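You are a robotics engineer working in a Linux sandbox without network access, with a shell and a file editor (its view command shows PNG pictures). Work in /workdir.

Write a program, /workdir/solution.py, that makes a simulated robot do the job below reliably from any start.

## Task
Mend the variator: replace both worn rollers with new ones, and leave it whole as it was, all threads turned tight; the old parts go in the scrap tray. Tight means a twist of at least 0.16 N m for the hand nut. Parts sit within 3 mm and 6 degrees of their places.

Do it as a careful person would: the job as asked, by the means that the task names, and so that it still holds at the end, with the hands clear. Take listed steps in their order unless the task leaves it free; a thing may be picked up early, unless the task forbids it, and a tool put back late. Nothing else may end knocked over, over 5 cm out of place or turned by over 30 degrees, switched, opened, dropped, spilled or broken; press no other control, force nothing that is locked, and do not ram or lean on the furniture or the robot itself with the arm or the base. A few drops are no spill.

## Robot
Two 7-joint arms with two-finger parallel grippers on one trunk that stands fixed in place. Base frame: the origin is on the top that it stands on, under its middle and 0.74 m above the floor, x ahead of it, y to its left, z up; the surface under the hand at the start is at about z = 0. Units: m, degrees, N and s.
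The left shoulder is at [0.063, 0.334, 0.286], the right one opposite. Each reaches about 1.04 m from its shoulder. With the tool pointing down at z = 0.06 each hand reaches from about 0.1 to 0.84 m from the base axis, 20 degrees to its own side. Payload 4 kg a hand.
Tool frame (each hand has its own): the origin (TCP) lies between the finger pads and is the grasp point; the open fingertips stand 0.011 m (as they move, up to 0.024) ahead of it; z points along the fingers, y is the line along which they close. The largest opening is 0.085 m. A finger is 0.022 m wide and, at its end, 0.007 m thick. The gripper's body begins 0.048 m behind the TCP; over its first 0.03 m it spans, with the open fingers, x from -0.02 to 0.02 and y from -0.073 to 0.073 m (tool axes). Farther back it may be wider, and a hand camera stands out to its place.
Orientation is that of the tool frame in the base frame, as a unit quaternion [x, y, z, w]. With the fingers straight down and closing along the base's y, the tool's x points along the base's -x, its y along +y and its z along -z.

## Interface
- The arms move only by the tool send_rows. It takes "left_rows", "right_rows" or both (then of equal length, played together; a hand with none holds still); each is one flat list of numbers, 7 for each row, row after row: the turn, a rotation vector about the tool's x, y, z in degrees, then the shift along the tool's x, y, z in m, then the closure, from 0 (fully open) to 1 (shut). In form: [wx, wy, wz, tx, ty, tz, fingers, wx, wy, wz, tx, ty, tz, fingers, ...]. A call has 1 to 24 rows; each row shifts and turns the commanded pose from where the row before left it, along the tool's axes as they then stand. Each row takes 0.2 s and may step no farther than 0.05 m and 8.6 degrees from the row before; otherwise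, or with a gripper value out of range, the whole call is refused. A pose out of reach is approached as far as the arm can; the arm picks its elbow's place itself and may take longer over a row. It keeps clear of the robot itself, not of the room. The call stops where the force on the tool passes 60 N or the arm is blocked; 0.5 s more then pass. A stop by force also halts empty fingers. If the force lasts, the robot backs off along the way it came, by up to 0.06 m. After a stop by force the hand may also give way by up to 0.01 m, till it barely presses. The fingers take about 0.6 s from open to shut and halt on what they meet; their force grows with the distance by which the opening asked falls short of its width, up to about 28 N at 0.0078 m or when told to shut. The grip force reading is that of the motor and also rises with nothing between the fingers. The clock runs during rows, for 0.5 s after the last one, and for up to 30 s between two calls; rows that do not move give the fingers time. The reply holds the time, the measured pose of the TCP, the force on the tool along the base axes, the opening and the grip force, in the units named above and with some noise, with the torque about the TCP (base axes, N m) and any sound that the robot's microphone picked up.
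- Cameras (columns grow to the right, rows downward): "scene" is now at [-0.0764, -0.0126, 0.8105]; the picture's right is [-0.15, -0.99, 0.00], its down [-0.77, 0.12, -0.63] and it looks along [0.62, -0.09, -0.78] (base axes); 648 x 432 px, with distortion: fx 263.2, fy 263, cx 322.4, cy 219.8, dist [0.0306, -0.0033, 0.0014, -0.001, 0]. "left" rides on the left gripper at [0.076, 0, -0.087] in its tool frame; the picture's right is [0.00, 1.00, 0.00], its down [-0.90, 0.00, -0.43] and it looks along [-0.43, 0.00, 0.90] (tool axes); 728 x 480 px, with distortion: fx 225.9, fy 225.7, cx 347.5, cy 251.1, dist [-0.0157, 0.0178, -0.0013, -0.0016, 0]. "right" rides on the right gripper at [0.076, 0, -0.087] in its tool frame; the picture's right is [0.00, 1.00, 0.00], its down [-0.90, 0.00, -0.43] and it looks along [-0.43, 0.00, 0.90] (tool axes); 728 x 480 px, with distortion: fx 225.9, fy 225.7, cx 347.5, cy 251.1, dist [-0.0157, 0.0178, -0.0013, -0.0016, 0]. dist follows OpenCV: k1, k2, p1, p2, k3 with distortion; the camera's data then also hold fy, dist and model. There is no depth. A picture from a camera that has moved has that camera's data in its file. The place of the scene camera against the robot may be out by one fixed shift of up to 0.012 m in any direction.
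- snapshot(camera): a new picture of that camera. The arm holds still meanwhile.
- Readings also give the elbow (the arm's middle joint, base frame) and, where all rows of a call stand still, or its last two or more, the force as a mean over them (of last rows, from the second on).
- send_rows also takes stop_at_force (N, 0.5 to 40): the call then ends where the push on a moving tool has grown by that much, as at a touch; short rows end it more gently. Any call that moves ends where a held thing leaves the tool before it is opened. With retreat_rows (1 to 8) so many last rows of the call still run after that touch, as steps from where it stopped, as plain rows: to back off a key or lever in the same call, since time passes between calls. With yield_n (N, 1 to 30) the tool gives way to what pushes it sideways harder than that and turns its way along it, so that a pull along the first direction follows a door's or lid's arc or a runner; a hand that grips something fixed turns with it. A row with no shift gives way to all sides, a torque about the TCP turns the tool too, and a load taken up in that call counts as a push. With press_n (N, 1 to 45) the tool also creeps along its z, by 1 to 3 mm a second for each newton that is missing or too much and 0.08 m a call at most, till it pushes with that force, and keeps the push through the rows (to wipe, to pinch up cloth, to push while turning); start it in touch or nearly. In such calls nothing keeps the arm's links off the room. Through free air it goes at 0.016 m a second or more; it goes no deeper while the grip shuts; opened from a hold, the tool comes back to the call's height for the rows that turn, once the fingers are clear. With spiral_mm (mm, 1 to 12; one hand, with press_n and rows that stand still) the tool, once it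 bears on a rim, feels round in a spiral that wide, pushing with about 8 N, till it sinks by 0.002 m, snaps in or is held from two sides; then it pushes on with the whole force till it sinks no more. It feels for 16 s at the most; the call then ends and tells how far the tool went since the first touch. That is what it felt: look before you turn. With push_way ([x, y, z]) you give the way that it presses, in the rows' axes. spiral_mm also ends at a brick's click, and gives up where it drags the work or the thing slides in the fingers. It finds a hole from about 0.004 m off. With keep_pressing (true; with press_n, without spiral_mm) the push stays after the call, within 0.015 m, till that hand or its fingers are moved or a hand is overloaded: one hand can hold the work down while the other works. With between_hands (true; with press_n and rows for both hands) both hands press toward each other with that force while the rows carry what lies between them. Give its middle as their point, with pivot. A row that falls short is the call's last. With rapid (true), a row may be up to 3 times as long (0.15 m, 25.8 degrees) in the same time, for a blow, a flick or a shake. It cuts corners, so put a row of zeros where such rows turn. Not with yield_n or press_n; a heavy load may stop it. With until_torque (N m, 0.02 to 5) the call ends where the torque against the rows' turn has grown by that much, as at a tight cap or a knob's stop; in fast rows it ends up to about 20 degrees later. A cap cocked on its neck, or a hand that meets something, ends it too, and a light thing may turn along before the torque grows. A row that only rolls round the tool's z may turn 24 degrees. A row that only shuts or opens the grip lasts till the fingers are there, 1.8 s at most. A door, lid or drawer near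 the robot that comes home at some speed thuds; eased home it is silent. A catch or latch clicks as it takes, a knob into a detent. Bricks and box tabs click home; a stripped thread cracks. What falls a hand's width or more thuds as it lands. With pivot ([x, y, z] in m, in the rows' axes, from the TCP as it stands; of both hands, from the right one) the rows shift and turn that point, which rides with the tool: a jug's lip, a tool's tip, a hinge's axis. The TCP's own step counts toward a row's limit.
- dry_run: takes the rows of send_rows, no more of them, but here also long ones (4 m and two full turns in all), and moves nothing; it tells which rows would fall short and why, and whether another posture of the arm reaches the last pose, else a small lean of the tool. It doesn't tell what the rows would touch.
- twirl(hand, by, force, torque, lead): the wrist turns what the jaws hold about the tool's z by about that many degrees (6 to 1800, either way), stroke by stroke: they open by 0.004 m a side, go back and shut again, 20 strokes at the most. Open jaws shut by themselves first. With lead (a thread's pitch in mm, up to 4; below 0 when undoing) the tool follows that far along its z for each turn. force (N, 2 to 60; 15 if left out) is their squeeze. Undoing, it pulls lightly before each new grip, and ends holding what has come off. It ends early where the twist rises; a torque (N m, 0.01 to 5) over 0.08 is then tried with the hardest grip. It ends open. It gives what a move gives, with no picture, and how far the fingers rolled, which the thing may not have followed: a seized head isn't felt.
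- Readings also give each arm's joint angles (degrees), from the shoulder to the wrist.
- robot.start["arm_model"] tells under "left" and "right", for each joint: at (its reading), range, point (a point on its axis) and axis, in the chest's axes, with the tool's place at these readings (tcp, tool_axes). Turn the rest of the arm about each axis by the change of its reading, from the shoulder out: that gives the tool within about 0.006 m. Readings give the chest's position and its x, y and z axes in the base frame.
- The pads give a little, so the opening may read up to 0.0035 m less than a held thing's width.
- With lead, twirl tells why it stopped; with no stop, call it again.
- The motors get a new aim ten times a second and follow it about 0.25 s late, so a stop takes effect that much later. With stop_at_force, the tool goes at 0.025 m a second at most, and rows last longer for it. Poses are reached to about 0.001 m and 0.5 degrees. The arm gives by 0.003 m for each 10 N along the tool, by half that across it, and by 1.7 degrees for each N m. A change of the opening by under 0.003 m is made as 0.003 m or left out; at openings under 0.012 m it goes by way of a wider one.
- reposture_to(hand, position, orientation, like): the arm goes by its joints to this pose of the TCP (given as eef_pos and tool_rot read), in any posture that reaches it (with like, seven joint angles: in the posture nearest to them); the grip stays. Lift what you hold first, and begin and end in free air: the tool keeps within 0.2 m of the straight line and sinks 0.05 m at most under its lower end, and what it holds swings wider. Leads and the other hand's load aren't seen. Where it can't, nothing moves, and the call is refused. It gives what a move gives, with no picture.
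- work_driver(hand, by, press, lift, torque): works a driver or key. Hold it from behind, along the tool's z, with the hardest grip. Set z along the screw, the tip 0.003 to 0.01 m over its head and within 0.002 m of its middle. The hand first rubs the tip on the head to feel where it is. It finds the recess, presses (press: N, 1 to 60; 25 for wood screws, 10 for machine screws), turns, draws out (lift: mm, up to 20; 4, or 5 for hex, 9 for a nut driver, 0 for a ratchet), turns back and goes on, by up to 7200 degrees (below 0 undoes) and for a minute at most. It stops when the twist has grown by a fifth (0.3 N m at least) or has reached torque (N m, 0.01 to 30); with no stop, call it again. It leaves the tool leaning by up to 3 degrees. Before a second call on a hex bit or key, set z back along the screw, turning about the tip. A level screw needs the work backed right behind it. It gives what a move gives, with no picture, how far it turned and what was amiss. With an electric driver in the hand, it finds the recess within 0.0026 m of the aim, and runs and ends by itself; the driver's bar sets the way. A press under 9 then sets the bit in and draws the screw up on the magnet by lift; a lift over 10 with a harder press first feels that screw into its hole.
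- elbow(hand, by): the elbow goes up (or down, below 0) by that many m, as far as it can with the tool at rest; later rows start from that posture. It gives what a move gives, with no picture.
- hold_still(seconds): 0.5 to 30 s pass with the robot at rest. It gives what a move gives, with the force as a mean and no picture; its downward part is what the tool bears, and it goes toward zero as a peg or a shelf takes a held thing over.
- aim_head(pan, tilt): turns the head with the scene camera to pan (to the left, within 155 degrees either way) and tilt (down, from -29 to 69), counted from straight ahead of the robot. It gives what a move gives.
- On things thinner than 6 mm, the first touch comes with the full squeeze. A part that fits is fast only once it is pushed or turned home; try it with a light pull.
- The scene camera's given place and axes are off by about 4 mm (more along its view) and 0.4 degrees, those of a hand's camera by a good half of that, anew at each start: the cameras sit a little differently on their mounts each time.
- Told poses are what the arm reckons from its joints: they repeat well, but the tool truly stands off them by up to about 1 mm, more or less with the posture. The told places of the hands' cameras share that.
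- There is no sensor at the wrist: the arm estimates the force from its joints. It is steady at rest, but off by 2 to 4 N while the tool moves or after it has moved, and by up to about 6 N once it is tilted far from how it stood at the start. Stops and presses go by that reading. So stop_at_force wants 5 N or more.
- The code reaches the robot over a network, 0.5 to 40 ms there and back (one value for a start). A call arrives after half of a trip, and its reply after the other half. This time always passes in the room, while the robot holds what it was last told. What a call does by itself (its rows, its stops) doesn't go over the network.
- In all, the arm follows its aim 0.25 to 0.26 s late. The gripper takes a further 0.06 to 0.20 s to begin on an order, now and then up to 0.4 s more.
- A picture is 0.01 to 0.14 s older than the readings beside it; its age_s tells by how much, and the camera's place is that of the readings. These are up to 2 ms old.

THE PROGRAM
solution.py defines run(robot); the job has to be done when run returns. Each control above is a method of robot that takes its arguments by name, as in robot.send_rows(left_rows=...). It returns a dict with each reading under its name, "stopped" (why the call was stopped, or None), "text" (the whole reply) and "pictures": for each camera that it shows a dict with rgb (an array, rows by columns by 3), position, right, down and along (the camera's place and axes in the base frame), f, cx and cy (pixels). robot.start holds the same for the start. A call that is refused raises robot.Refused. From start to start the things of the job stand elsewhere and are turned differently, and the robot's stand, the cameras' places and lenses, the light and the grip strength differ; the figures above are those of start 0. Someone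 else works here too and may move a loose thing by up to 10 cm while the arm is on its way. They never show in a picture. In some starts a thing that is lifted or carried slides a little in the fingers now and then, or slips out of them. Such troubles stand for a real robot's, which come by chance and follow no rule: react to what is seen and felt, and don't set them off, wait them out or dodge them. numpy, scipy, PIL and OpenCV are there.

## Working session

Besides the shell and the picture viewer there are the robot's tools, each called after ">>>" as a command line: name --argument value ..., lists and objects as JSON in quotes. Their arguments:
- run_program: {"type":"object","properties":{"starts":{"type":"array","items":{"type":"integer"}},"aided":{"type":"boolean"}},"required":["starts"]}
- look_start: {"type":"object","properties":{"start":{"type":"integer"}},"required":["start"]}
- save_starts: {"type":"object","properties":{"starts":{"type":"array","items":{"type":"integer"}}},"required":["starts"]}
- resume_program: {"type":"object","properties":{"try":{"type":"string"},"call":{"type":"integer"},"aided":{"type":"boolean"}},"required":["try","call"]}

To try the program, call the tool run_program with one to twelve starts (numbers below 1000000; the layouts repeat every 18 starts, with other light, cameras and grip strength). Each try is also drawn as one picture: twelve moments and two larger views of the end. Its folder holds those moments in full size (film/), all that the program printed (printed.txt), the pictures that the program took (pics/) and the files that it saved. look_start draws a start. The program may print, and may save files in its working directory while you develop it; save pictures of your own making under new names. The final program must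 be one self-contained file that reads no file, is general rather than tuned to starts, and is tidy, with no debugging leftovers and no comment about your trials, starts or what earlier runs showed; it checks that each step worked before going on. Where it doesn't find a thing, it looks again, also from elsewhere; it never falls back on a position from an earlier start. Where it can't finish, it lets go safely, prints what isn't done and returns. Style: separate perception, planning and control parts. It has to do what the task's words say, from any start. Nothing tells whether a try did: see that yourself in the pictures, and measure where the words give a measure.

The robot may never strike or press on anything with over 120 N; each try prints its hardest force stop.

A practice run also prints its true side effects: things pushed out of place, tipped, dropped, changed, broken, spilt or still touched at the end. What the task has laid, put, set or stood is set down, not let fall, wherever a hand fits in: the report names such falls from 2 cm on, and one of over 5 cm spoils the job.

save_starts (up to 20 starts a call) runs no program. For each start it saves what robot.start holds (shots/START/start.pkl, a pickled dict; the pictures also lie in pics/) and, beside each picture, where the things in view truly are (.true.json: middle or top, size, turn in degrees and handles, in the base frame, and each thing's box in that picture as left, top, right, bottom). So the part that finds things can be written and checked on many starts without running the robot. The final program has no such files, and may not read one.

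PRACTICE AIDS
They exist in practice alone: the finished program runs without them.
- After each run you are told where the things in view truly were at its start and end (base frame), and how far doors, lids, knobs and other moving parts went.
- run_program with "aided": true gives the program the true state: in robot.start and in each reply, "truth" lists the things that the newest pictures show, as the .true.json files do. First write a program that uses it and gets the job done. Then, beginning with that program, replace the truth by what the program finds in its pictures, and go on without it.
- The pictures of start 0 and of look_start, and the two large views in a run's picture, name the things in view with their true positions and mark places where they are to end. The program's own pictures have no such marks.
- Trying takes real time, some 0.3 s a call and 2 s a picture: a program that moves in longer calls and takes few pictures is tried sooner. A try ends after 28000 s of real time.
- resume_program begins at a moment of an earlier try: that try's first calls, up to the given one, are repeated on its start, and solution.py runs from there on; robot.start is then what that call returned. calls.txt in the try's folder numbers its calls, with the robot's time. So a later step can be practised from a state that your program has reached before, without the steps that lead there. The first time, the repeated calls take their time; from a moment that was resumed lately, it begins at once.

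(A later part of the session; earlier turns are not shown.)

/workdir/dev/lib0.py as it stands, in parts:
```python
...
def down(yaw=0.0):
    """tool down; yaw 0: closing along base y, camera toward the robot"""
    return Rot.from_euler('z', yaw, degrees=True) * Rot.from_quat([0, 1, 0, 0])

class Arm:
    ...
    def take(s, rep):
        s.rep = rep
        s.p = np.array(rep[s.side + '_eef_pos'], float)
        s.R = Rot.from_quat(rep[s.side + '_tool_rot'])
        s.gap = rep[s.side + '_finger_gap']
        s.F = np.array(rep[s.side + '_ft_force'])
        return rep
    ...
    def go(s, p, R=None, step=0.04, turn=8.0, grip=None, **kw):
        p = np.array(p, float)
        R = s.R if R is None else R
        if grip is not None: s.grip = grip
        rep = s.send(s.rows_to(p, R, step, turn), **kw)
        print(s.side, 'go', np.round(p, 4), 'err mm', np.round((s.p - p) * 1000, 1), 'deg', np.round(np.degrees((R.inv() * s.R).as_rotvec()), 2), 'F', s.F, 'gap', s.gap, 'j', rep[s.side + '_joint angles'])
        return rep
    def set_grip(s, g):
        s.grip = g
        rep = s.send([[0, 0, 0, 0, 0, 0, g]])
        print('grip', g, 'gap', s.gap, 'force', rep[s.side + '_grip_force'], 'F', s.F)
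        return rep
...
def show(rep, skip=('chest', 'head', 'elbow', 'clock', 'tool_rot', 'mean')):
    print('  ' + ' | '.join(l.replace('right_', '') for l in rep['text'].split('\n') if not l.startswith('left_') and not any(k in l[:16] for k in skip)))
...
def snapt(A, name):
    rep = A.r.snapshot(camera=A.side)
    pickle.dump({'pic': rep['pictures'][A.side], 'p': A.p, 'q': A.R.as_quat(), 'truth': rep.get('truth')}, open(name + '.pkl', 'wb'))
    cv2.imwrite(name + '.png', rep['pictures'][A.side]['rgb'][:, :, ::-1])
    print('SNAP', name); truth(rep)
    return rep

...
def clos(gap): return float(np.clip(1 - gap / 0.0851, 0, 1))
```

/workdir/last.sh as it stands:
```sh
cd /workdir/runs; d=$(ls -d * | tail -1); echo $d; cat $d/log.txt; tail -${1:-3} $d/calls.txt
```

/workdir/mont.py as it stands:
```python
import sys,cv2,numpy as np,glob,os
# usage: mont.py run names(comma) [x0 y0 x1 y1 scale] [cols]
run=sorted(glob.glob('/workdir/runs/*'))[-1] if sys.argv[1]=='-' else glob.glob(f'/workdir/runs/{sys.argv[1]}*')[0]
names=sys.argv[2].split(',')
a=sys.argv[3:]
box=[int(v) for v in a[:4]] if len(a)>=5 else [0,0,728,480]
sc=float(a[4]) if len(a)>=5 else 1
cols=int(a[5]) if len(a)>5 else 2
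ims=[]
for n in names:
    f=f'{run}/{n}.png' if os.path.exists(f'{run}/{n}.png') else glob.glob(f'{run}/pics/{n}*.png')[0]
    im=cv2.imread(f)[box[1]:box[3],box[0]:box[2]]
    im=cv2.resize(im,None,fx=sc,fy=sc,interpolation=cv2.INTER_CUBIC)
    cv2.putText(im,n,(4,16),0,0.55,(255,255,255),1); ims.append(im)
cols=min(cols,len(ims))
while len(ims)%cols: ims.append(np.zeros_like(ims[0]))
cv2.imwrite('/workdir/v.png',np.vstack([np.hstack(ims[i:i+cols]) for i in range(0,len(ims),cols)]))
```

View /workdir/v.png

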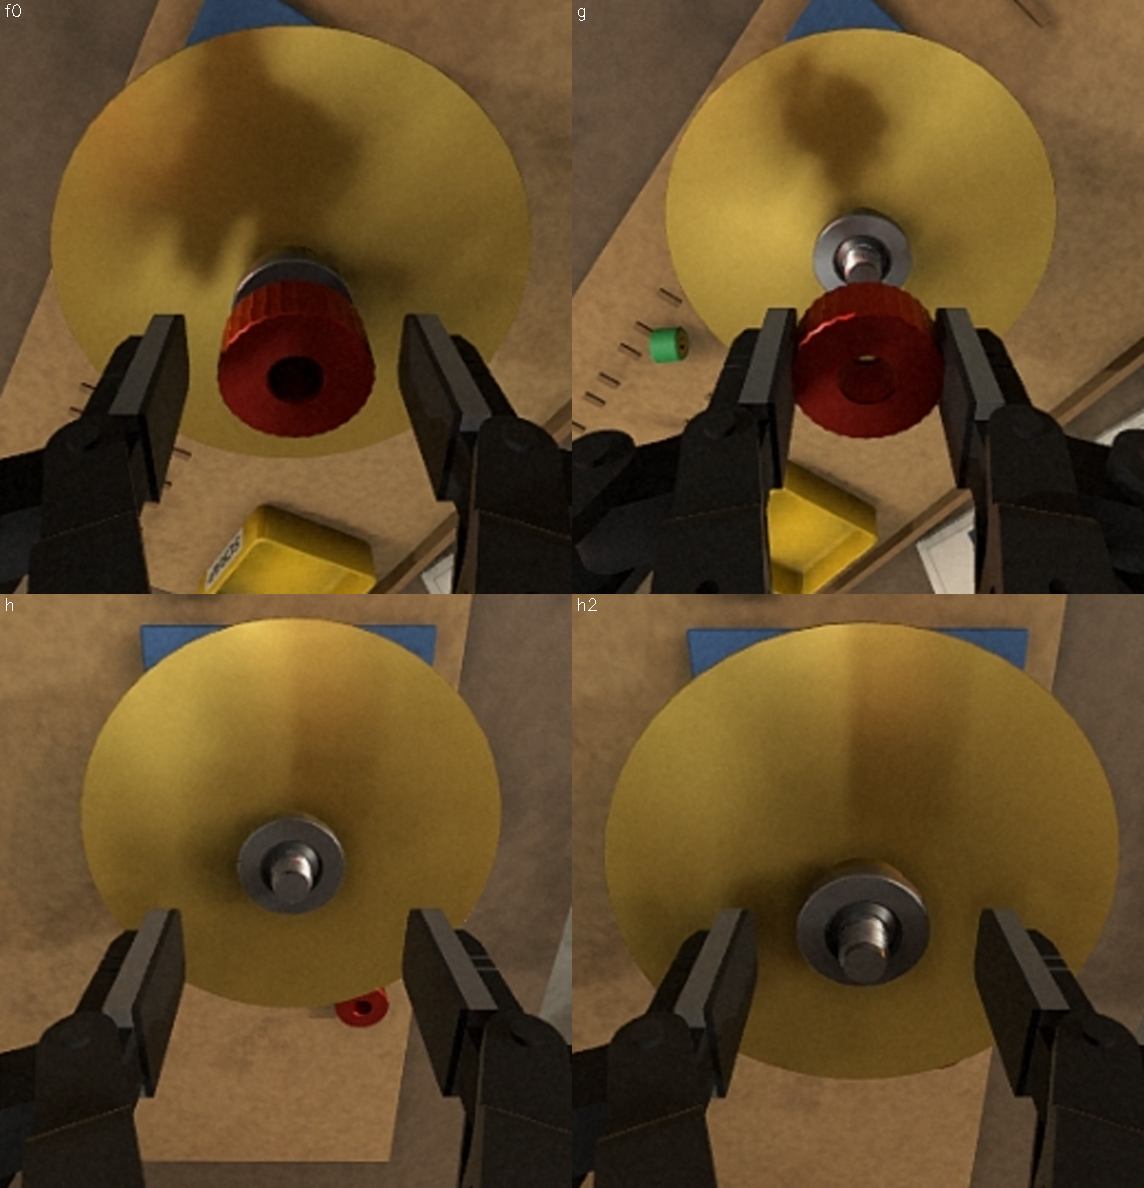

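```bash
cd /workdir/dev; cat > e4.py <<'EOF'
def run(robot):
    R = Arm(robot, 'right'); R.grip=0.35
    C=np.array([0.52,-0.23,0])
    R.go(C+[0,0,0.22],down(-180))
    rep=R.take(robot.reposture_to(hand='right', position=[0.52,-0.23,0.22], orientation=list(down(-180).as_quat()), like=[12,26,0,89,0,65,-12])); show(rep)
    R.go(C+[0,0,0.1605],down(-180),step=0.02)
    R.set_grip(1.0); snapt(R,'w0')
    R.go(C+[0,0,0.195],down(-180),step=0.01); snapt(R,'w1')
    R.go([0.29,-0.28,0.195],down(-180))
    R.go([0.29,-0.28,0.04],down(-180))
    R.go([0.29,-0.28,0.025],down(-180),stop_at_force=5,step=0.005)
    R.set_grip(0.35)
    R.go([0.29,-0.28,0.2],down(-180)); snapt(R,'w2')
    R.go(C+[0,0,0.2],down(-180)); snapt(R,'c0')
    R.go(C+[0,0,0.16],down(-180)); snapt(R,'c1')
    R.set_grip(clos(0.044))
    R.go(C+[0,0,0.135],down(-180),stop_at_force=5,step=0.005)
    R.go(R.p+[0,0,0.002],down(-180))
    R.set_grip(1.0); snapt(R,'c2')
    R.go(R.p+[0,0,0.02],down(-180),step=0.005); snapt(R,'c3')
    R.go(C+[0,0,0.225],down(-180),step=0.01); snapt(R,'c4')
    R.go([0.33,-0.09,0.225],down(-180))
    R.go([0.33,-0.09,0.075],down(-180)); snapt(R,'c5')
    R.go([0.33,-0.09,0.04],down(-180),stop_at_force=5,step=0.005)
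    R.set_grip(0.35)
    R.go([0.33,-0.09,0.2],down(-180)); snapt(R,'c6')
    R.go(C+[0,0,0.2],down(-180)); snapt(R,'r0')
    R.go(C+[0,0,0.16],down(-180)); snapt(R,'r1')
    R.go(C+[-0.07,0,0.18],down(-180)); snapt(R,'r2')
    R.go(C+[0.05,0,0.17],down(-180)); snapt(R,'r3')
EOF
cat lib0.py e4.py > ../solution.py
```

```text
(no output)
```

>>> resume_program --try "005_start0" --call 34 --aided true

```text
start 0: the program ran to its end; ended at 268 s after 41 calls; force stops 0; side effects: none; picture: runs/006_start0/film.png
truly, at the start (base frame, m): fan pulley middle [0.52, -0.23, 0.053], turned 0.0 degrees; sliding pulley middle [0.52, -0.23, 0.089], turned 0.0 degrees; variator roller middle [0.691, -0.253, 0.02], turned 44.0 degrees; variator roller middle [0.614, -0.189, 0.02], turned -89.0 degrees; dust cover middle [0.52, -0.23, 0.116], turned 0.0 degrees; clamp washer middle [0.52, -0.23, 0.14], turned 0.0 degrees; hand nut middle [0.52, -0.23, 0.152], turned 0.0 degrees; scrap top [0.79, -0.08, 0.013], turned 0.0 degrees; variator leaflet middle [0.563, 0.157, 0.133], turned -9.0 degrees; variator board middle [0.52, -0.155, 0.011], turned 0.0 degrees; variator stand middle [0.52, -0.23, 0.082], turned 0.0 degrees
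truly, at the end (base frame, m): fan pulley middle [0.52, -0.23, 0.053], turned 0.0 degrees; sliding pulley middle [0.52, -0.23, 0.089], turned 0.0 degrees; variator roller middle [0.69, -0.253, 0.02], turned 44.0 degrees; variator roller middle [0.614, -0.189, 0.02], turned -89.0 degrees; ramp plate middle [0.52, -0.23, 0.112], turned 0.0 degrees; dust cover middle [0.331, -0.09, 0.029], turned 0.0 degrees; clamp washer middle [0.291, -0.28, 0.012], turned 0.0 degrees; hand nut middle [0.359, -0.28, 0.018], turned -169.0 degrees; scrap top [0.79, -0.08, 0.013], turned 0.0 degrees; variator stand middle [0.52, -0.23, 0.082], turned 0.0 degrees; variator board middle [0.52, -0.155, 0.011], turned 0.0 degrees; scrap tray middle [0.79, -0.08, 0.024], turned 0.0 degrees; variator leaflet middle [0.563, 0.157, 0.133], turned -9.0 degrees
```

```bash
sh /workdir/last.sh 3 | cut -c1-200; python3 /workdir/mont.py - r0,r1,r2,r3 220 90 480 400 2.2
```

```text
006_start0
right go [ 0.52 -0.23  0.22] err mm [ 0.7  0.9 -0.9] deg [ 0.23  0.46 -0.11] F [-2.2 -1.8  1.8] gap 0.0557 j [56.3, 52.4, 89.9, 91.1, -52.8, 89.0, 34.5]
  eef_pos: [0.52, -0.2295, 0.2201] | ft_force: [0.0, -0.9, -0.8] | torque: [0.14, 0.19, 0.07] | finger_gap: 0.0557 | grip_force: 0.1 | joint angles: [12.8, 26.2, 0.6, 88.9, 0.0, 64.8, -12.3]
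right go [ 0.52   -0.23    0.1605] err mm [ 0.4  0.  -0.8] deg [ 0.11 -0.11 -0.34] F [-0.5  1.2  2.5] gap 0.0557 j [12.2, 30.4, 0.3, 94.3, -0.4, 55.3, -11.4]
grip 1.0 gap 0.034 force 27.9 F [-0.5  1.   1.7]
SNAP w0
    T sliding pulley [0.52, -0.23, 0.089] sz [0.14, 0.14, 0.046] yaw 0.0 tilt 0 z [0.066, 0.112]
    T variator roller [0.69, -0.253, 0.02] sz [0.023, 0.018, 0.023] yaw 44.0 tilt 11 z [0.007, 0.034]
    T variator roller [0.614, -0.189, 0.02] sz [0.023, 0.018, 0.023] yaw -89.0 tilt 11 z [0.007, 0.034]
    T dust cover [0.52, -0.23, 0.116] sz [0.145, 0.145, 0.04] yaw 0.0 tilt 0 z [0.096, 0.137]
    T clamp washer [0.52, -0.23, 0.14] sz [0.034, 0.034, 0.006] yaw 0.0 tilt 0 z [0.136, 0.143]
    T hand nut [0.359, -0.28, 0.018] sz [0.036, 0.036, 0.018] yaw -169.0 tilt 0 z [0.009, 0.027]
right go [ 0.52  -0.23   0.195] err mm [ 0.4 -0.1  0.5] deg [0.23 0.11 0.23] F [0.8 0.9 0.6] gap 0.034 j [12.3, 27.8, 0.5, 91.4, -0.4, 60.8, -11.9]
SNAP w1
    T clamp washer [0.52, -0.23, 0.175] sz [0.034, 0.034, 0.006] yaw -1.0 tilt 0 z [0.172, 0.178]
right go [ 0.29  -0.28   0.195] err mm [-0.7 -0.2  0.3] deg [-0.11 -0.    0.23] F [ 0.6 -0.6  1.3] gap 0.034 j [11.2, -0.8, -0.9, 130.8, 0.1, 50.1, -12.3]
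right go [ 0.29 -0.28  0.04] err mm [-0.3  0.1  0.2] deg [ 0.11 -0.11 -0.34] F [-0.8 -0.7  2.4] gap 0.034 j [11.4, 27.0, -0.5, 144.8, 0.7, 8.3, -12.2]
STOP stopped in row 4 (right hand): the force on the tool changed by as much as was asked; the commanded pose now lies on the row's line, as far along as the tool got
right go [ 0.29  -0.28   0.025] err mm [0.  0.1 7.5] deg [ 0.11 -0.11 -0.34] F [ 0.3 -0.3  2.2] gap 0.034 j [10.7, 28.8, -1.5, 145.1, 5.5, 6.2, -17.1]
grip 0.35 gap 0.056 force 0.0 F [0.  0.6 1.7]
right go [ 0.29 -0.28  0.2 ] err mm [-0.9  1.2  0.3] deg [0.11 0.11 0.23] F [ 0.  -0.2 -1.2] gap 0.056 j [5.6, -1.4, -6.4, 130.1, -0.3, 51.1, -11.9]
SNAP w2
    T clamp washer [0.291, -0.28, 0.012] sz [0.034, 0.034, 0.006] yaw 0.0 tilt 0 z [0.009, 0.015]
right go [ 0.52 -0.23  0.2 ] err mm [ 0.7 -0.4 -1.3] deg [-0.34 -0.23  0.23] F [-0.8 -0.5  1.8] gap 0.0557 j [7.6, 28.1, -7.0, 90.5, 4.1, 61.9, -15.9]
SNAP c0
right go [ 0.52 -0.23  0.16] err mm [ 0.  -0.4  0.6] deg [ 0.23  0.23 -0.34] F [ 0.3 -0.2  2. ] gap 0.056 j [7.3, 30.5, -7.0, 94.5, 4.2, 55.1, -15.4]
SNAP c1
grip 0.4829612220916569 gap 0.0441 force 0.1 F [ 0.1 -0.3  2. ]
STOP stopped in row 5 (right hand): the force on the tool changed by as much as was asked; the commanded pose now lies on the row's line, as far along as the tool got
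right go [ 0.52  -0.23   0.135] err mm [ 0.7 -0.1 12.6] deg [-0.34  0.11  0.23] F [-0.3 -1.   1.9] gap 0.0441 j [8.0, 31.7, -6.5, 95.1, 4.6, 53.4, -16.4]
right go [ 0.5207 -0.2301  0.1496] err mm [-1.2  0.3  0. ] deg [ 0.23  0.23 -0.34] F [-0.3 -1.4  1.1] gap 0.0441 j [7.4, 31.3, -6.9, 95.4, 4.2, 53.3, -15.5]
grip 1.0 gap 0.0279 force 27.9 F [-0.6 -0.9  0.9]
SNAP c2
right go [ 0.5196 -0.2299  0.1693] err mm [ 0.5 -0.3  0.7] deg [-0.34  0.11  0.23] F [ 0.3 -0.6 -3.4] gap 0.0279 j [7.9, 29.9, -6.6, 93.4, 4.3, 56.9, -16.2]
SNAP c3
    T ramp plate [0.52, -0.23, 0.112] sz [0.124, 0.124, 0.024] yaw 0.0 tilt 0 z [0.1, 0.125]
    T dust cover [0.52, -0.23, 0.137] sz [0.145, 0.145, 0.04] yaw 0.0 tilt 1 z [0.116, 0.158]
right go [ 0.52  -0.23   0.225] err mm [-0.4 -0.2 -0.3] deg [ 0.23  0.23 -0.34] F [-0.6 -1.6 -2.7] gap 0.0279 j [7.2, 26.2, -7.1, 88.5, 3.2, 65.4, -14.7]
SNAP c4
    T dust cover [0.52, -0.23, 0.192] sz [0.145, 0.145, 0.04] yaw 0.0 tilt 0 z [0.171, 0.212]
right go [ 0.33  -0.09   0.225] err mm [0.7 1.  0.6] deg [ 0.   -0.34  0.34] F [-1.9  0.4 -0.7] gap 0.0279 j [29.9, 13.5, -13.9, 107.6, 3.5, 59.5, -45.6]
right go [ 0.33  -0.09   0.075] err mm [ 0.3 -0.1 -0.4] deg [-0.23  0.11 -0.23] F [ 0.6 -1.2 -0.5] gap 0.0279 j [34.1, 29.3, -10.0, 120.4, 9.9, 31.0, -51.1]
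SNAP c5
    T dust cover [0.331, -0.09, 0.041] sz [0.145, 0.145, 0.04] yaw 0.0 tilt 1 z [0.02, 0.063]
STOP stopped in row 5 (right hand): the force on the tool changed by as much as was asked; the commanded pose now lies on the row's line, as far along as the tool got
right go [ 0.33 -0.09  0.04] err mm [ 1.   0.2 22.3] deg [-0.    0.11 -0.23] F [ 0.1  0.6 -0.7] gap 0.0279 j [34.5, 31.0, -9.4, 121.1, 10.3, 28.6, -51.4]
grip 0.35 gap 0.0557 force 0.0 F [0.8 0.4 1.9]
right go [ 0.33 -0.09  0.2 ] err mm [ 0.  -1.2 -0.2] deg [0.34 0.   0.34] F [-2.9  1.   0.8] gap 0.0557 j [30.3, 15.1, -13.3, 111.0, 4.0, 54.2, -45.8]
SNAP c6
    T dust cover [0.331, -0.09, 0.029] sz [0.145, 0.145, 0.04] yaw 0.0 tilt 0 z [0.009, 0.05]
right go [ 0.52 -0.23  0.2 ] err mm [1.  0.8 0.3] deg [-0.23 -0.34  0.23] F [-0.6  0.6  1.8] gap 0.0557 j [7.8, 28.2, -6.7, 90.1, 3.6, 62.3, -15.6]
SNAP r0
right go [ 0.52 -0.23  0.16] err mm [-0.2  0.2 -0.1] deg [-0.11  0.11 -0.46] F [-1.4  1.2  2.2] gap 0.0557 j [7.9, 30.6, -6.5, 94.4, 4.1, 55.1, -15.4]
SNAP r1
right go [ 0.45 -0.23  0.18] err mm [ 0.  -0.3  0.2] deg [-0.11  0.34  0.23] F [ 0.1 -0.9  0.3] gap 0.0557 j [9.0, 21.2, -7.1, 105.9, 3.5, 52.8, -17.8]
SNAP r2
right go [ 0.57 -0.23  0.17] err mm [ 0.3 -0.4 -1.6] deg [ 0.34 -0.46  0.11] F [-1.7  0.9 -0.1] gap 0.0557 j [7.2, 35.9, -5.8, 82.6, 3.5, 61.9, -13.7]
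SNAP r3
73 266.3 s snapshot
74 267.8 s send_rows
75 267.8 s snapshot
```

View /workdir/v.png

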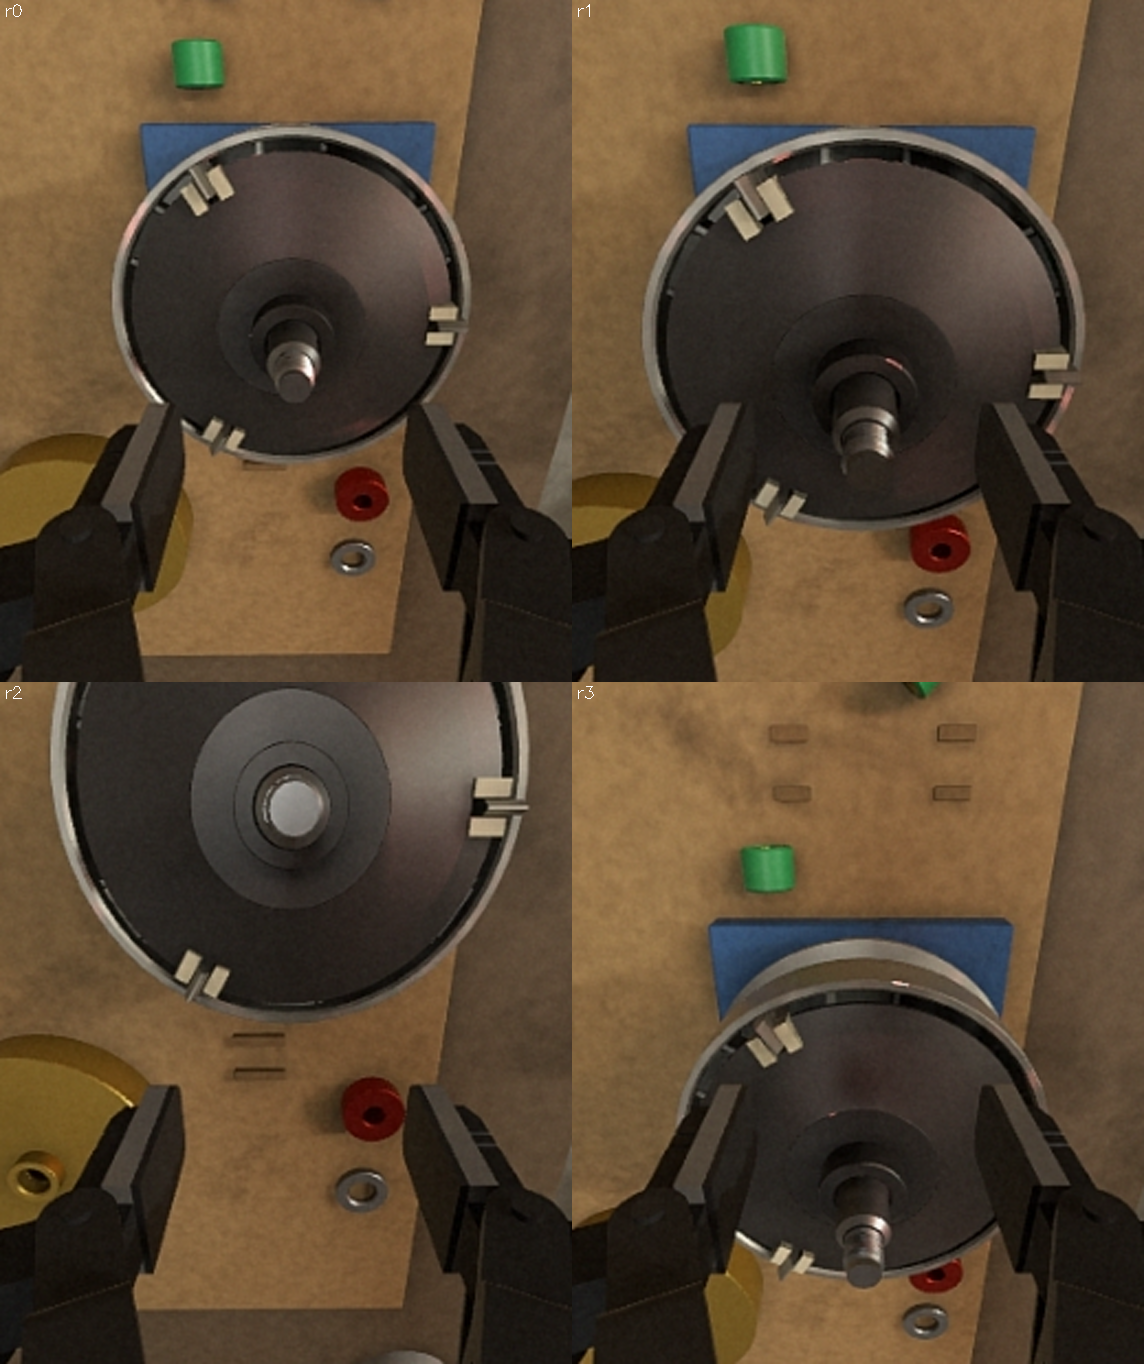

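```bash
cd /workdir/dev; cat > e5.py <<'EOF'
def run(robot):
    R = Arm(robot, 'right'); R.grip=0.35
    C=np.array([0.52,-0.23,0])
    R.go(C+[0,0,0.22],down(-180))
    rep=R.take(robot.reposture_to(hand='right', position=[0.52,-0.23,0.22], orientation=list(down(-180).as_quat()), like=[12,26,0,89,0,65,-12]))
    R.go(C+[0,0,0.1605],down(-180),step=0.02)
    R.set_grip(1.0)
    R.go(C+[0,0,0.195],down(-180),step=0.01)
    R.go([0.31,-0.28,0.195],down(-180))
    R.go([0.31,-0.28,0.032],down(-180))
    R.set_grip(0.35)
    R.go([0.31,-0.28,0.2],down(-180))
    R.go(C+[0,0,0.2],down(-180))
    R.set_grip(clos(0.044))
    R.go(C+[0,0,0.15],down(-180),step=0.02)
    R.set_grip(1.0)
    R.go(C+[0,0,0.225],down(-180),step=0.01)
    R.go([0.31,-0.09,0.225],down(-180))
    R.go([0.31,-0.09,0.063],down(-180))
    R.set_grip(clos(0.044))
    R.go([0.31,-0.09,0.2],down(-180))
    R.go(C+[0,0,0.2],down(-180))
    R.go(C+[0,0,0.15],down(-180))
    R.go(C+[0,0,0.12],down(-180),stop_at_force=5,step=0.005)
    R.go(R.p+[0,0,0.002],down(-180))
    R.set_grip(1.0); snapt(R,'p0')
    R.go(C+[0,0,0.205],down(-180),step=0.01); snapt(R,'p1')
    R.go([0.50,-0.075,0.205],down(-180))
    R.go([0.50,-0.075,0.06],down(-180))
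    R.go([0.50,-0.075,0.03],down(-180),stop_at_force=5,step=0.005)
    R.set_grip(0.0)
    R.go([0.50,-0.075,0.08],down(-180)); snapt(R,'p2')
    R.go([0.50,-0.075,0.2],down(-180))
    R.go(C+[0,0,0.2],down(-180)); snapt(R,'r0')
    R.go(C+[-0.07,0,0.16],down(-180)); snapt(R,'r1')
    R.go(C+[-0.035,0,0.135],down(-180)); snapt(R,'r2')
    R.go(C+[-0.035,0,0.17],down(-180))
    R.go(C+[0,0.05,0.17],down(-90),turn=8); snapt(R,'r3')
    R.go(C+[0,0.0,0.135],down(-90),turn=8); snapt(R,'r4')
    R.go(C+[0,0.0,0.2],down(-90),turn=8)
    R.go([0.68,-0.253,0.2],down(-90),turn=8)
    R.go([0.68,-0.253,0.05],down(-90),turn=8); snapt(R,'n0')
    R.go([0.68,-0.253,0.2],down(-90),turn=8)
    R.go(C+[0,0.0,0.2],down(-90),turn=8)
EOF
cat lib0.py e5.py > ../solution.py
```

```text
(no output)
```

>>> resume_program --try "005_start0" --call 34 --aided true

```text
start 0: the program ran to its end; ended at 289 s after 50 calls; force stops 0; side effects: none; picture: runs/007_start0/film.png
truly, at the start (base frame, m): fan pulley middle [0.52, -0.23, 0.053], turned 0.0 degrees; sliding pulley middle [0.52, -0.23, 0.089], turned 0.0 degrees; variator roller middle [0.691, -0.253, 0.02], turned 44.0 degrees; variator roller middle [0.614, -0.189, 0.02], turned -89.0 degrees; dust cover middle [0.52, -0.23, 0.116], turned 0.0 degrees; clamp washer middle [0.52, -0.23, 0.14], turned 0.0 degrees; hand nut middle [0.52, -0.23, 0.152], turned 0.0 degrees; scrap top [0.79, -0.08, 0.013], turned 0.0 degrees; variator leaflet middle [0.563, 0.157, 0.133], turned -9.0 degrees; variator board middle [0.52, -0.155, 0.011], turned 0.0 degrees; variator stand middle [0.52, -0.23, 0.082], turned 0.0 degrees
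truly, at the end (base frame, m): fan pulley middle [0.52, -0.23, 0.053], turned 0.0 degrees; pulley boss middle [0.52, -0.23, 0.088], turned 0.0 degrees; sliding pulley middle [0.52, -0.23, 0.089], turned 0.0 degrees; variator roller middle [0.559, -0.23, 0.093], turned 0.0 degrees; variator roller middle [0.69, -0.253, 0.02], turned 44.0 degrees; variator roller middle [0.501, -0.198, 0.093], turned 120.0 degrees; variator roller middle [0.482, -0.23, 0.093], turned 180.0 degrees; variator roller middle [0.614, -0.189, 0.02], turned -89.0 degrees; variator roller middle [0.539, -0.264, 0.093], turned -60.0 degrees; ramp plate middle [0.5, -0.075, 0.021], turned 0.0 degrees; dust cover middle [0.31, -0.089, 0.029], turned 0.0 degrees; clamp washer middle [0.31, -0.281, 0.012], turned 0.0 degrees; hand nut middle [0.359, -0.28, 0.018], turned -169.0 degrees; worn roller middle [0.539, -0.198, 0.093], turned 60.0 degrees; worn roller middle [0.501, -0.263, 0.093], turned -120.0 degrees; scrap top [0.79, -0.08, 0.013], turned 0.0 degrees
```

```bash
sh /workdir/last.sh 3 | cut -c1-130 | tail -n +22; python3 /workdir/mont.py - r0,r1,r2,r4 220 60 480 370 2.4
```

```text
right go [ 0.52 -0.23  0.12] err mm [-0.4 -0.3 14.3] deg [-0.    0.23  0.11] F [-1.   0.8  3.7] gap 0.0435 j [11.5, 32.3, -1.0, 96
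right go [ 0.5196 -0.2303  0.1363] err mm [ 0.5  0.2 -0.1] deg [ 0.11 -0.34  0.  ] F [-0.3  0.4  1.6] gap 0.0435 j [11.3, 32.5, -1
grip 1.0 gap 0.03 force 27.8 F [-0.3  0.2  2. ]
SNAP p0
    T sliding pulley [0.52, -0.23, 0.089] sz [0.14, 0.14, 0.046] yaw 0.0 tilt 0 z [0.066, 0.112]
    T variator roller [0.69, -0.253, 0.02] sz [0.023, 0.018, 0.023] yaw 44.0 tilt 11 z [0.007, 0.034]
    T variator roller [0.614, -0.189, 0.02] sz [0.023, 0.018, 0.023] yaw -89.0 tilt 11 z [0.007, 0.034]
    T ramp plate [0.52, -0.23, 0.112] sz [0.124, 0.124, 0.024] yaw 0.0 tilt 0 z [0.1, 0.125]
    T dust cover [0.31, -0.089, 0.029] sz [0.145, 0.145, 0.04] yaw 0.0 tilt 0 z [0.009, 0.05]
    T clamp washer [0.31, -0.281, 0.012] sz [0.034, 0.034, 0.006] yaw 0.0 tilt 0 z [0.009, 0.015]
    T hand nut [0.359, -0.28, 0.018] sz [0.036, 0.036, 0.018] yaw -169.0 tilt 0 z [0.009, 0.027]
right go [ 0.52  -0.23   0.205] err mm [0.1 0.4 0.4] deg [-0.    0.11  0.  ] F [ 0.7  0.3 -2.6] gap 0.03 j [11.4, 27.1, -1.1, 90.5
SNAP p1
    T ramp plate [0.52, -0.23, 0.182] sz [0.124, 0.124, 0.024] yaw 0.0 tilt 0 z [0.169, 0.194]
right go [ 0.5   -0.075  0.205] err mm [ 0.7 -1.1  0.1] deg [-0.23 -0.    0.11] F [-0.5  0.2 -2.3] gap 0.03 j [28.4, 32.0, -2.5, 8
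right go [ 0.5   -0.075  0.06 ] err mm [-0.4  0.3 -0.5] deg [-0.23  0.11  0.11] F [-1.4  0.8 -1.5] gap 0.03 j [28.9, 43.2, -1.9, 9
STOP stopped in row 5 (right hand): the force on the tool changed by as much as was asked; the commanded pose now lies on the row'
right go [ 0.5   -0.075  0.03 ] err mm [ 0.4  0.2 15.2] deg [0.23 0.   0.23] F [-1.   0.1 -2.2] gap 0.03 j [28.6, 44.6, -2.1, 92.7
grip 0.0 gap 0.0851 force 0.0 F [-0.6 -0.1 -0.3]
right go [ 0.5   -0.075  0.08 ] err mm [-0.3  0.5 -1.4] deg [ 0.11 -0.11  0.23] F [-1.   0.2  0.5] gap 0.0851 j [28.6, 41.5, -2.2,
SNAP p2
    T pulley boss [0.52, -0.23, 0.088] sz [0.027, 0.027, 0.044] yaw 0.0 tilt 0 z [0.066, 0.11]
    T variator roller [0.501, -0.198, 0.093] sz [0.023, 0.018, 0.023] yaw 120.0 tilt 4 z [0.081, 0.106]
    T variator roller [0.482, -0.23, 0.093] sz [0.023, 0.018, 0.023] yaw 180.0 tilt 6 z [0.081, 0.106]
    T ramp plate [0.5, -0.075, 0.021] sz [0.124, 0.124, 0.024] yaw 0.0 tilt 0 z [0.009, 0.034]
    T worn roller [0.539, -0.198, 0.093] sz [0.023, 0.018, 0.023] yaw 60.0 tilt 4 z [0.081, 0.106]
right go [ 0.5   -0.075  0.2  ] err mm [-0.1  0.7  0.8] deg [-0.23  0.11 -0.34] F [-0.6 -0.8  1.2] gap 0.0851 j [28.7, 32.2, -2.4,
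right go [ 0.52 -0.23  0.2 ] err mm [-0.8 -0.8  0.1] deg [0.34 0.   0.34] F [-0.1 -0.2  2.1] gap 0.0851 j [11.1, 27.4, -1.1, 91.1,
SNAP r0
    T variator roller [0.559, -0.23, 0.093] sz [0.023, 0.018, 0.023] yaw 0.0 tilt 7 z [0.081, 0.106]
    T variator roller [0.539, -0.264, 0.093] sz [0.023, 0.018, 0.023] yaw -60.0 tilt 7 z [0.081, 0.106]
    T worn roller [0.501, -0.263, 0.093] sz [0.023, 0.018, 0.023] yaw -120.0 tilt 4 z [0.081, 0.106]
right go [ 0.45 -0.23  0.16] err mm [ 0.   0.  -0.3] deg [-0.11 -0.11 -0.23] F [0.3 0.2 0.6] gap 0.0851 j [13.0, 23.0, -1.6, 107.5
SNAP r1
right go [ 0.485 -0.23   0.135] err mm [ 0.7 -0.2 -0.1] deg [-0.11 -0.11  0.34] F [-1.4  0.3  2.8] gap 0.0851 j [12.3, 29.0, -1.2,
SNAP r2
right go [ 0.485 -0.23   0.17 ] err mm [-0.4  0.1  0.6] deg [-0.23  0.11 -0.23] F [-1.2 -0.7  1.9] gap 0.0851 j [12.3, 25.6, -1.3,
right go [ 0.52 -0.18  0.17] err mm [ 0.4 -0.9 -0.4] deg [-0.16 -0.    0.  ] F [ 1.3 -1.1  1.4] gap 0.0851 j [2.7, 33.5, -24.0, 90
SNAP r3
right go [ 0.52  -0.23   0.135] err mm [-1.2  1.2  0.4] deg [-0.    0.16  0.08] F [-1.  -0.5  0.7] gap 0.0851 j [-2.9, 34.7, -23.2
SNAP r4
right go [ 0.52 -0.23  0.2 ] err mm [ 0.1 -0.1  0.4] deg [-0.08  0.08  0.08] F [-2.3 -1.7 -0.4] gap 0.0851 j [-4.2, 29.9, -24.9, 9
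right go [ 0.68  -0.253  0.2  ] err mm [ 0.1  0.3 -1.4] deg [0.24 0.08 0.16] F [-1.4 -0.8  2.1] gap 0.0851 j [-1.2, 50.6, -21.5, 5
right go [ 0.68  -0.253  0.05 ] err mm [ 0.9 -1.1  1. ] deg [-0.24 -0.08 -0.4 ] F [-0.6  1.2  3.3] gap 0.0851 j [-1.6, 58.5, -19.5
SNAP n0
right go [ 0.68  -0.253  0.2  ] err mm [ 0.2  0.6 -0.2] deg [0.   0.   0.16] F [-0.3 -1.5  0.1] gap 0.0851 j [-1.0, 50.4, -21.1, 5
right go [ 0.52 -0.23  0.2 ] err mm [-0.3 -0.9  0.2] deg [-0.24 -0.24  0.08] F [ 0.5 -0.7  1.1] gap 0.0851 j [-3.5, 29.7, -24.1, 9
82 286.4 s snapshot
83 287.8 s send_rows
84 289.3 s send_rows
```

View /workdir/v.png

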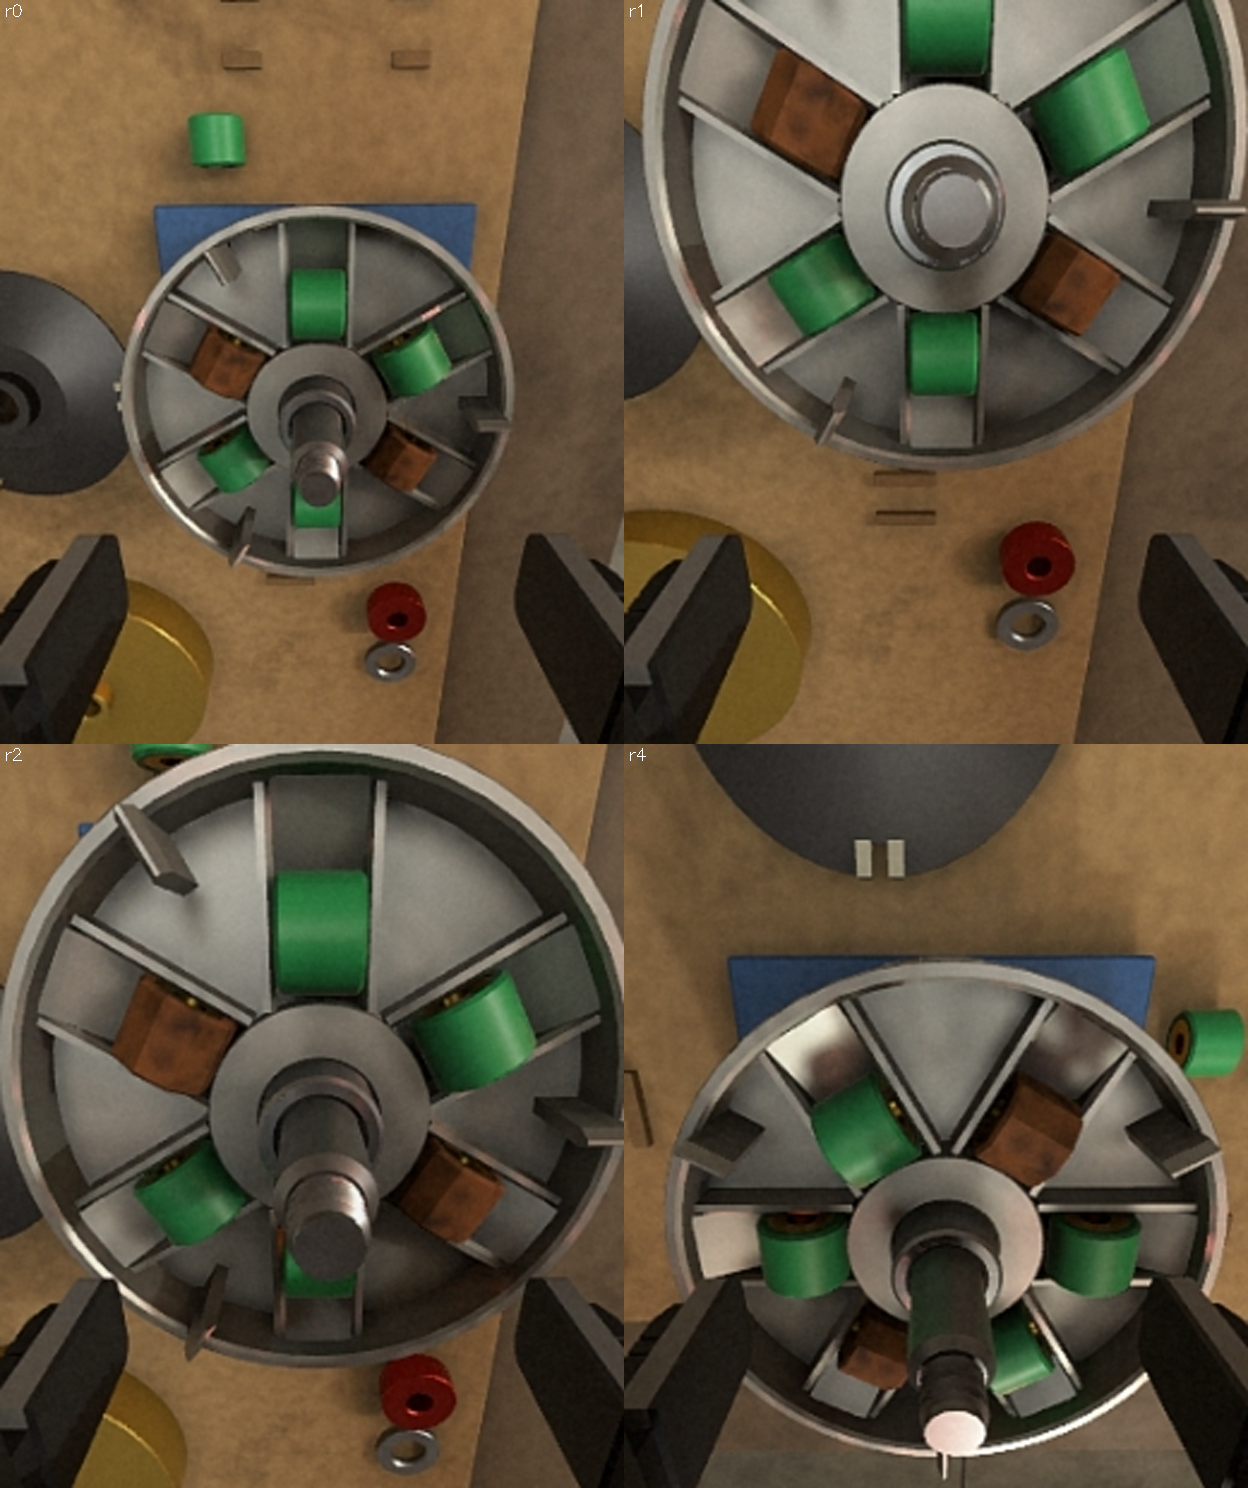

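```bash
cd /workdir/dev
cat > lib1.py <<'EOF'
import numpy as np, cv2, math, pickle, json, builtins, time
from scipy.spatial.transform import Rotation as Rot
np.set_printoptions(suppress=True, linewidth=200)
_LOG=open('log.txt','w')
def print(*a):
    builtins.print(*a,file=_LOG,flush=True)
def down(yaw=0.0, lean=0.0):
    return Rot.from_euler('z', yaw, degrees=True) * Rot.from_quat([0, 1, 0, 0]) * Rot.from_euler('y', lean, degrees=True)
def clos(gap): return float(np.clip(1 - gap / 0.0851, 0, 1))
class H:
    def __init__(s, robot, side):
        s.r, s.side = robot, side
        s.take(robot.start); s.sync(); s.grip = clos(s.gap)
    def sync(s): s.cp, s.cR = s.p.copy(), s.R
    def take(s, rep):
        s.rep = rep
        s.p = np.array(rep[s.side + '_eef_pos'], float); s.R = Rot.from_quat(rep[s.side + '_tool_rot'])
        s.gap = rep[s.side + '_finger_gap']; s.F = np.array(rep[s.side + '_ft_force']); s.T = np.array(rep[s.side + '_torque']); s.j = rep[s.side + '_joint angles']
        return rep
    def yaw(s):
        x = s.cR.apply([0, 1, 0]); y = math.degrees(math.atan2(-x[0], x[1]))
        return y + 360 * round((s.j[6] - 165 - y) / 360)
    def log(s, tag):
        print(f"{s.rep['clock']:.1f} {tag} p {np.round(s.p*1000,1)} e {np.round((s.p - s.cp) * 1000, 1)} {np.round(np.degrees((s.R*s.cR.inv()).as_rotvec()), 1)} F {s.F} Tz {s.T[2]} g {s.gap*1000:.1f} j3,7 {s.j[2]:.0f} {s.j[6]:.0f}", (s.rep['stopped'] or '')[:110], s.rep.get('sound',''))
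    def send(s, rows, tag=None, **kw):
        for i in range(0, len(rows), 24):
            part = rows[i:i + 24]
            rep = s.take(s.r.send_rows(**{s.side + '_rows': [float(v) for r in part for v in r]}, **kw))
            for r in part:
                s.cp = s.cp + s.cR.apply(r[3:6]); s.cR = s.cR * Rot.from_rotvec(np.radians(r[:3]))
            if rep['stopped']:
                s.sync(); break
        if tag: s.log(tag)
        return rep
    def path(s, pts, step=0.04, tag=None, **kw):
        rows = []; p0, R0, y0 = s.cp, s.cR, s.yaw()
        for p, yaw in pts:
            p = np.array(p, float)
            n = max(1, math.ceil(np.linalg.norm(p - p0) / step), math.ceil(abs(yaw - y0) / 8.0))
            pa, ya = p0, y0
            for i in range(1, n + 1):
                p1, R1 = pa + (p - pa) * i / n, down(ya + (yaw - ya) * i / n)
                rows.append([*np.degrees((R0.inv() * R1).as_rotvec()), *R0.inv().apply(p1 - p0), s.grip]); p0, R0 = p1, R1
            y0 = yaw
        return s.send(rows, tag, **kw)
    def go(s, p, yaw=None, **kw): return s.path([(p, s.yaw() if yaw is None else yaw)], **kw)
    def set(s, gap, tag=None):
        s.grip = clos(gap); return s.send([[0] * 6 + [s.grip]], tag)
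_last = {}
def truth(rep):
    t = rep.get('truth')
    if isinstance(t, dict): t = t.get('things', t)
    for x in t or []:
        if any(k in x['name'] for k in ['leaflet', 'board', 'scrap']): continue
        line = f"{x['name']} {x['centre']} yaw {x['yaw']} tilt {x['tilt']}"
        if line not in _last: print('    T', line)
        _last[line] = 1
def snapt(A, name):
    rep = A.r.snapshot(camera=A.side)
    pickle.dump({'pic': rep['pictures'][A.side], 'p': A.p, 'q': A.R.as_quat(), 'gap': A.gap, 'truth': rep.get('truth')}, open(name + '.pkl', 'wb'))
    cv2.imwrite(name + '.png', rep['pictures'][A.side]['rgb'][:, :, ::-1])
    truth(rep)
    return rep
EOF
cat > e6.py <<'EOF'
def run(robot):
    R = H(robot, 'right'); C=np.array([0.52,-0.23,0]); Z=lambda z:C+[0,0,z]
    for a in (60,-120):
        u=np.array([math.cos(math.radians(a)),math.sin(math.radians(a)),0])
        yaw=a-180 if a>0 else a-180
        P=C+0.0385*u
        R.grip=clos(0.027)
        R.path([(P+[0,0,0.2],yaw),(P+[0,0,0.14],yaw)],tag='over'); snapt(R,f'o{a}')
        R.go(P+[0,0,0.11],stop_at_force=5,step=0.005,tag='touch')
        R.go(P+[0,0,R.p[2]+0.002],tag='up')
        R.set(0,'grip'); snapt(R,f'g{a}')
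        R.go(P+[0,0,0.19],step=0.02,tag='lift'); snapt(R,f'l{a}')
        T=np.array([0.755,-0.105+(0.0 if a>0 else 0.03),0])
        R.path([(C+[0.12,0.05,0.19],-200),(T+[-0.03,0,0.1],-180)],tag='tray')
        R.go(T+[0,0,0.045],tag='tray2'); print(R.rep['text'][-400:])
        R.sync()
        R.set(0.03,'rel')
        R.go(R.p+[-0.03,0,0.05]); snapt(R,f't{a}')
        R.go(C+[0.12,0.05,0.2])
    for a,N,ny in ((60,np.array([0.690,-0.253,0]),44-180),):
        R.grip=clos(0.032)
        R.path([(N+[0,0,0.2],ny),(N+[0,0,0.06],ny)],tag='overN'); snapt(R,'n')
        R.go(N+[0,0,0.048],step=0.01,tag='atN')
        R.set(0,'grip'); snapt(R,'ng')
        u=np.array([math.cos(math.radians(a)),math.sin(math.radians(a)),0]); P=C+0.039*u; yaw=a-180
        R.path([(N+[0,0,0.19],ny),(P+[0,0,0.19],yaw),(P+[0,0,0.145],yaw)],tag='overP'); snapt(R,'np')
        for k in range(3):
            R.go(R.cp+(P+[0,0,0.145]-R.p),tag='fix')
        R.go(R.cp+[0,0,-0.035],stop_at_force=5,step=0.005,tag='in')
        R.set(0.027,'rel')
        R.go(R.cp+[0,0,0.06]); snapt(R,'done')
EOF
cat lib1.py e6.py > ../solution.py
```

```text
(no output)
```

>>> resume_program --try "007_start0" --call 84 --aided true

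```text
start 0: the program ran to its end; ended at 338 s after 42 calls; force stops 0; side effects: none; picture: runs/008_start0/film.png
truly, at the start (base frame, m): fan pulley middle [0.52, -0.23, 0.053], turned 0.0 degrees; sliding pulley middle [0.52, -0.23, 0.089], turned 0.0 degrees; variator roller middle [0.691, -0.253, 0.02], turned 44.0 degrees; variator roller middle [0.614, -0.189, 0.02], turned -89.0 degrees; dust cover middle [0.52, -0.23, 0.116], turned 0.0 degrees; clamp washer middle [0.52, -0.23, 0.14], turned 0.0 degrees; hand nut middle [0.52, -0.23, 0.152], turned 0.0 degrees; scrap top [0.79, -0.08, 0.013], turned 0.0 degrees; variator leaflet middle [0.563, 0.157, 0.133], turned -9.0 degrees; variator board middle [0.52, -0.155, 0.011], turned 0.0 degrees; variator stand middle [0.52, -0.23, 0.082], turned 0.0 degrees
truly, at the end (base frame, m): fan pulley middle [0.521, -0.227, 0.053], turned -1.0 degrees; pulley boss middle [0.521, -0.227, 0.088], turned -9.0 degrees; sliding pulley middle [0.52, -0.227, 0.089], turned -29.0 degrees; variator roller middle [0.554, -0.246, 0.094], turned -29.0 degrees; variator roller middle [0.546, -0.182, 0.094], turned 126.0 degrees; variator roller middle [0.519, -0.189, 0.093], turned 91.0 degrees; variator roller middle [0.487, -0.209, 0.094], turned 151.0 degrees; variator roller middle [0.614, -0.189, 0.02], turned -89.0 degrees; variator roller middle [0.521, -0.265, 0.093], turned -89.0 degrees; ramp plate middle [0.5, -0.075, 0.021], turned 0.0 degrees; dust cover middle [0.31, -0.089, 0.029], turned 0.0 degrees; clamp washer middle [0.31, -0.281, 0.012], turned 0.0 degrees; hand nut middle [0.359, -0.28, 0.018], turned -169.0 degrees; worn roller middle [0.747, -0.106, 0.02], turned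 0.0 degrees; worn roller middle [0.487, -0.247, 0.093], turned -149.0 degrees; scrap top [0.814, -0.079, 0.013], turned 3.0 degrees
```

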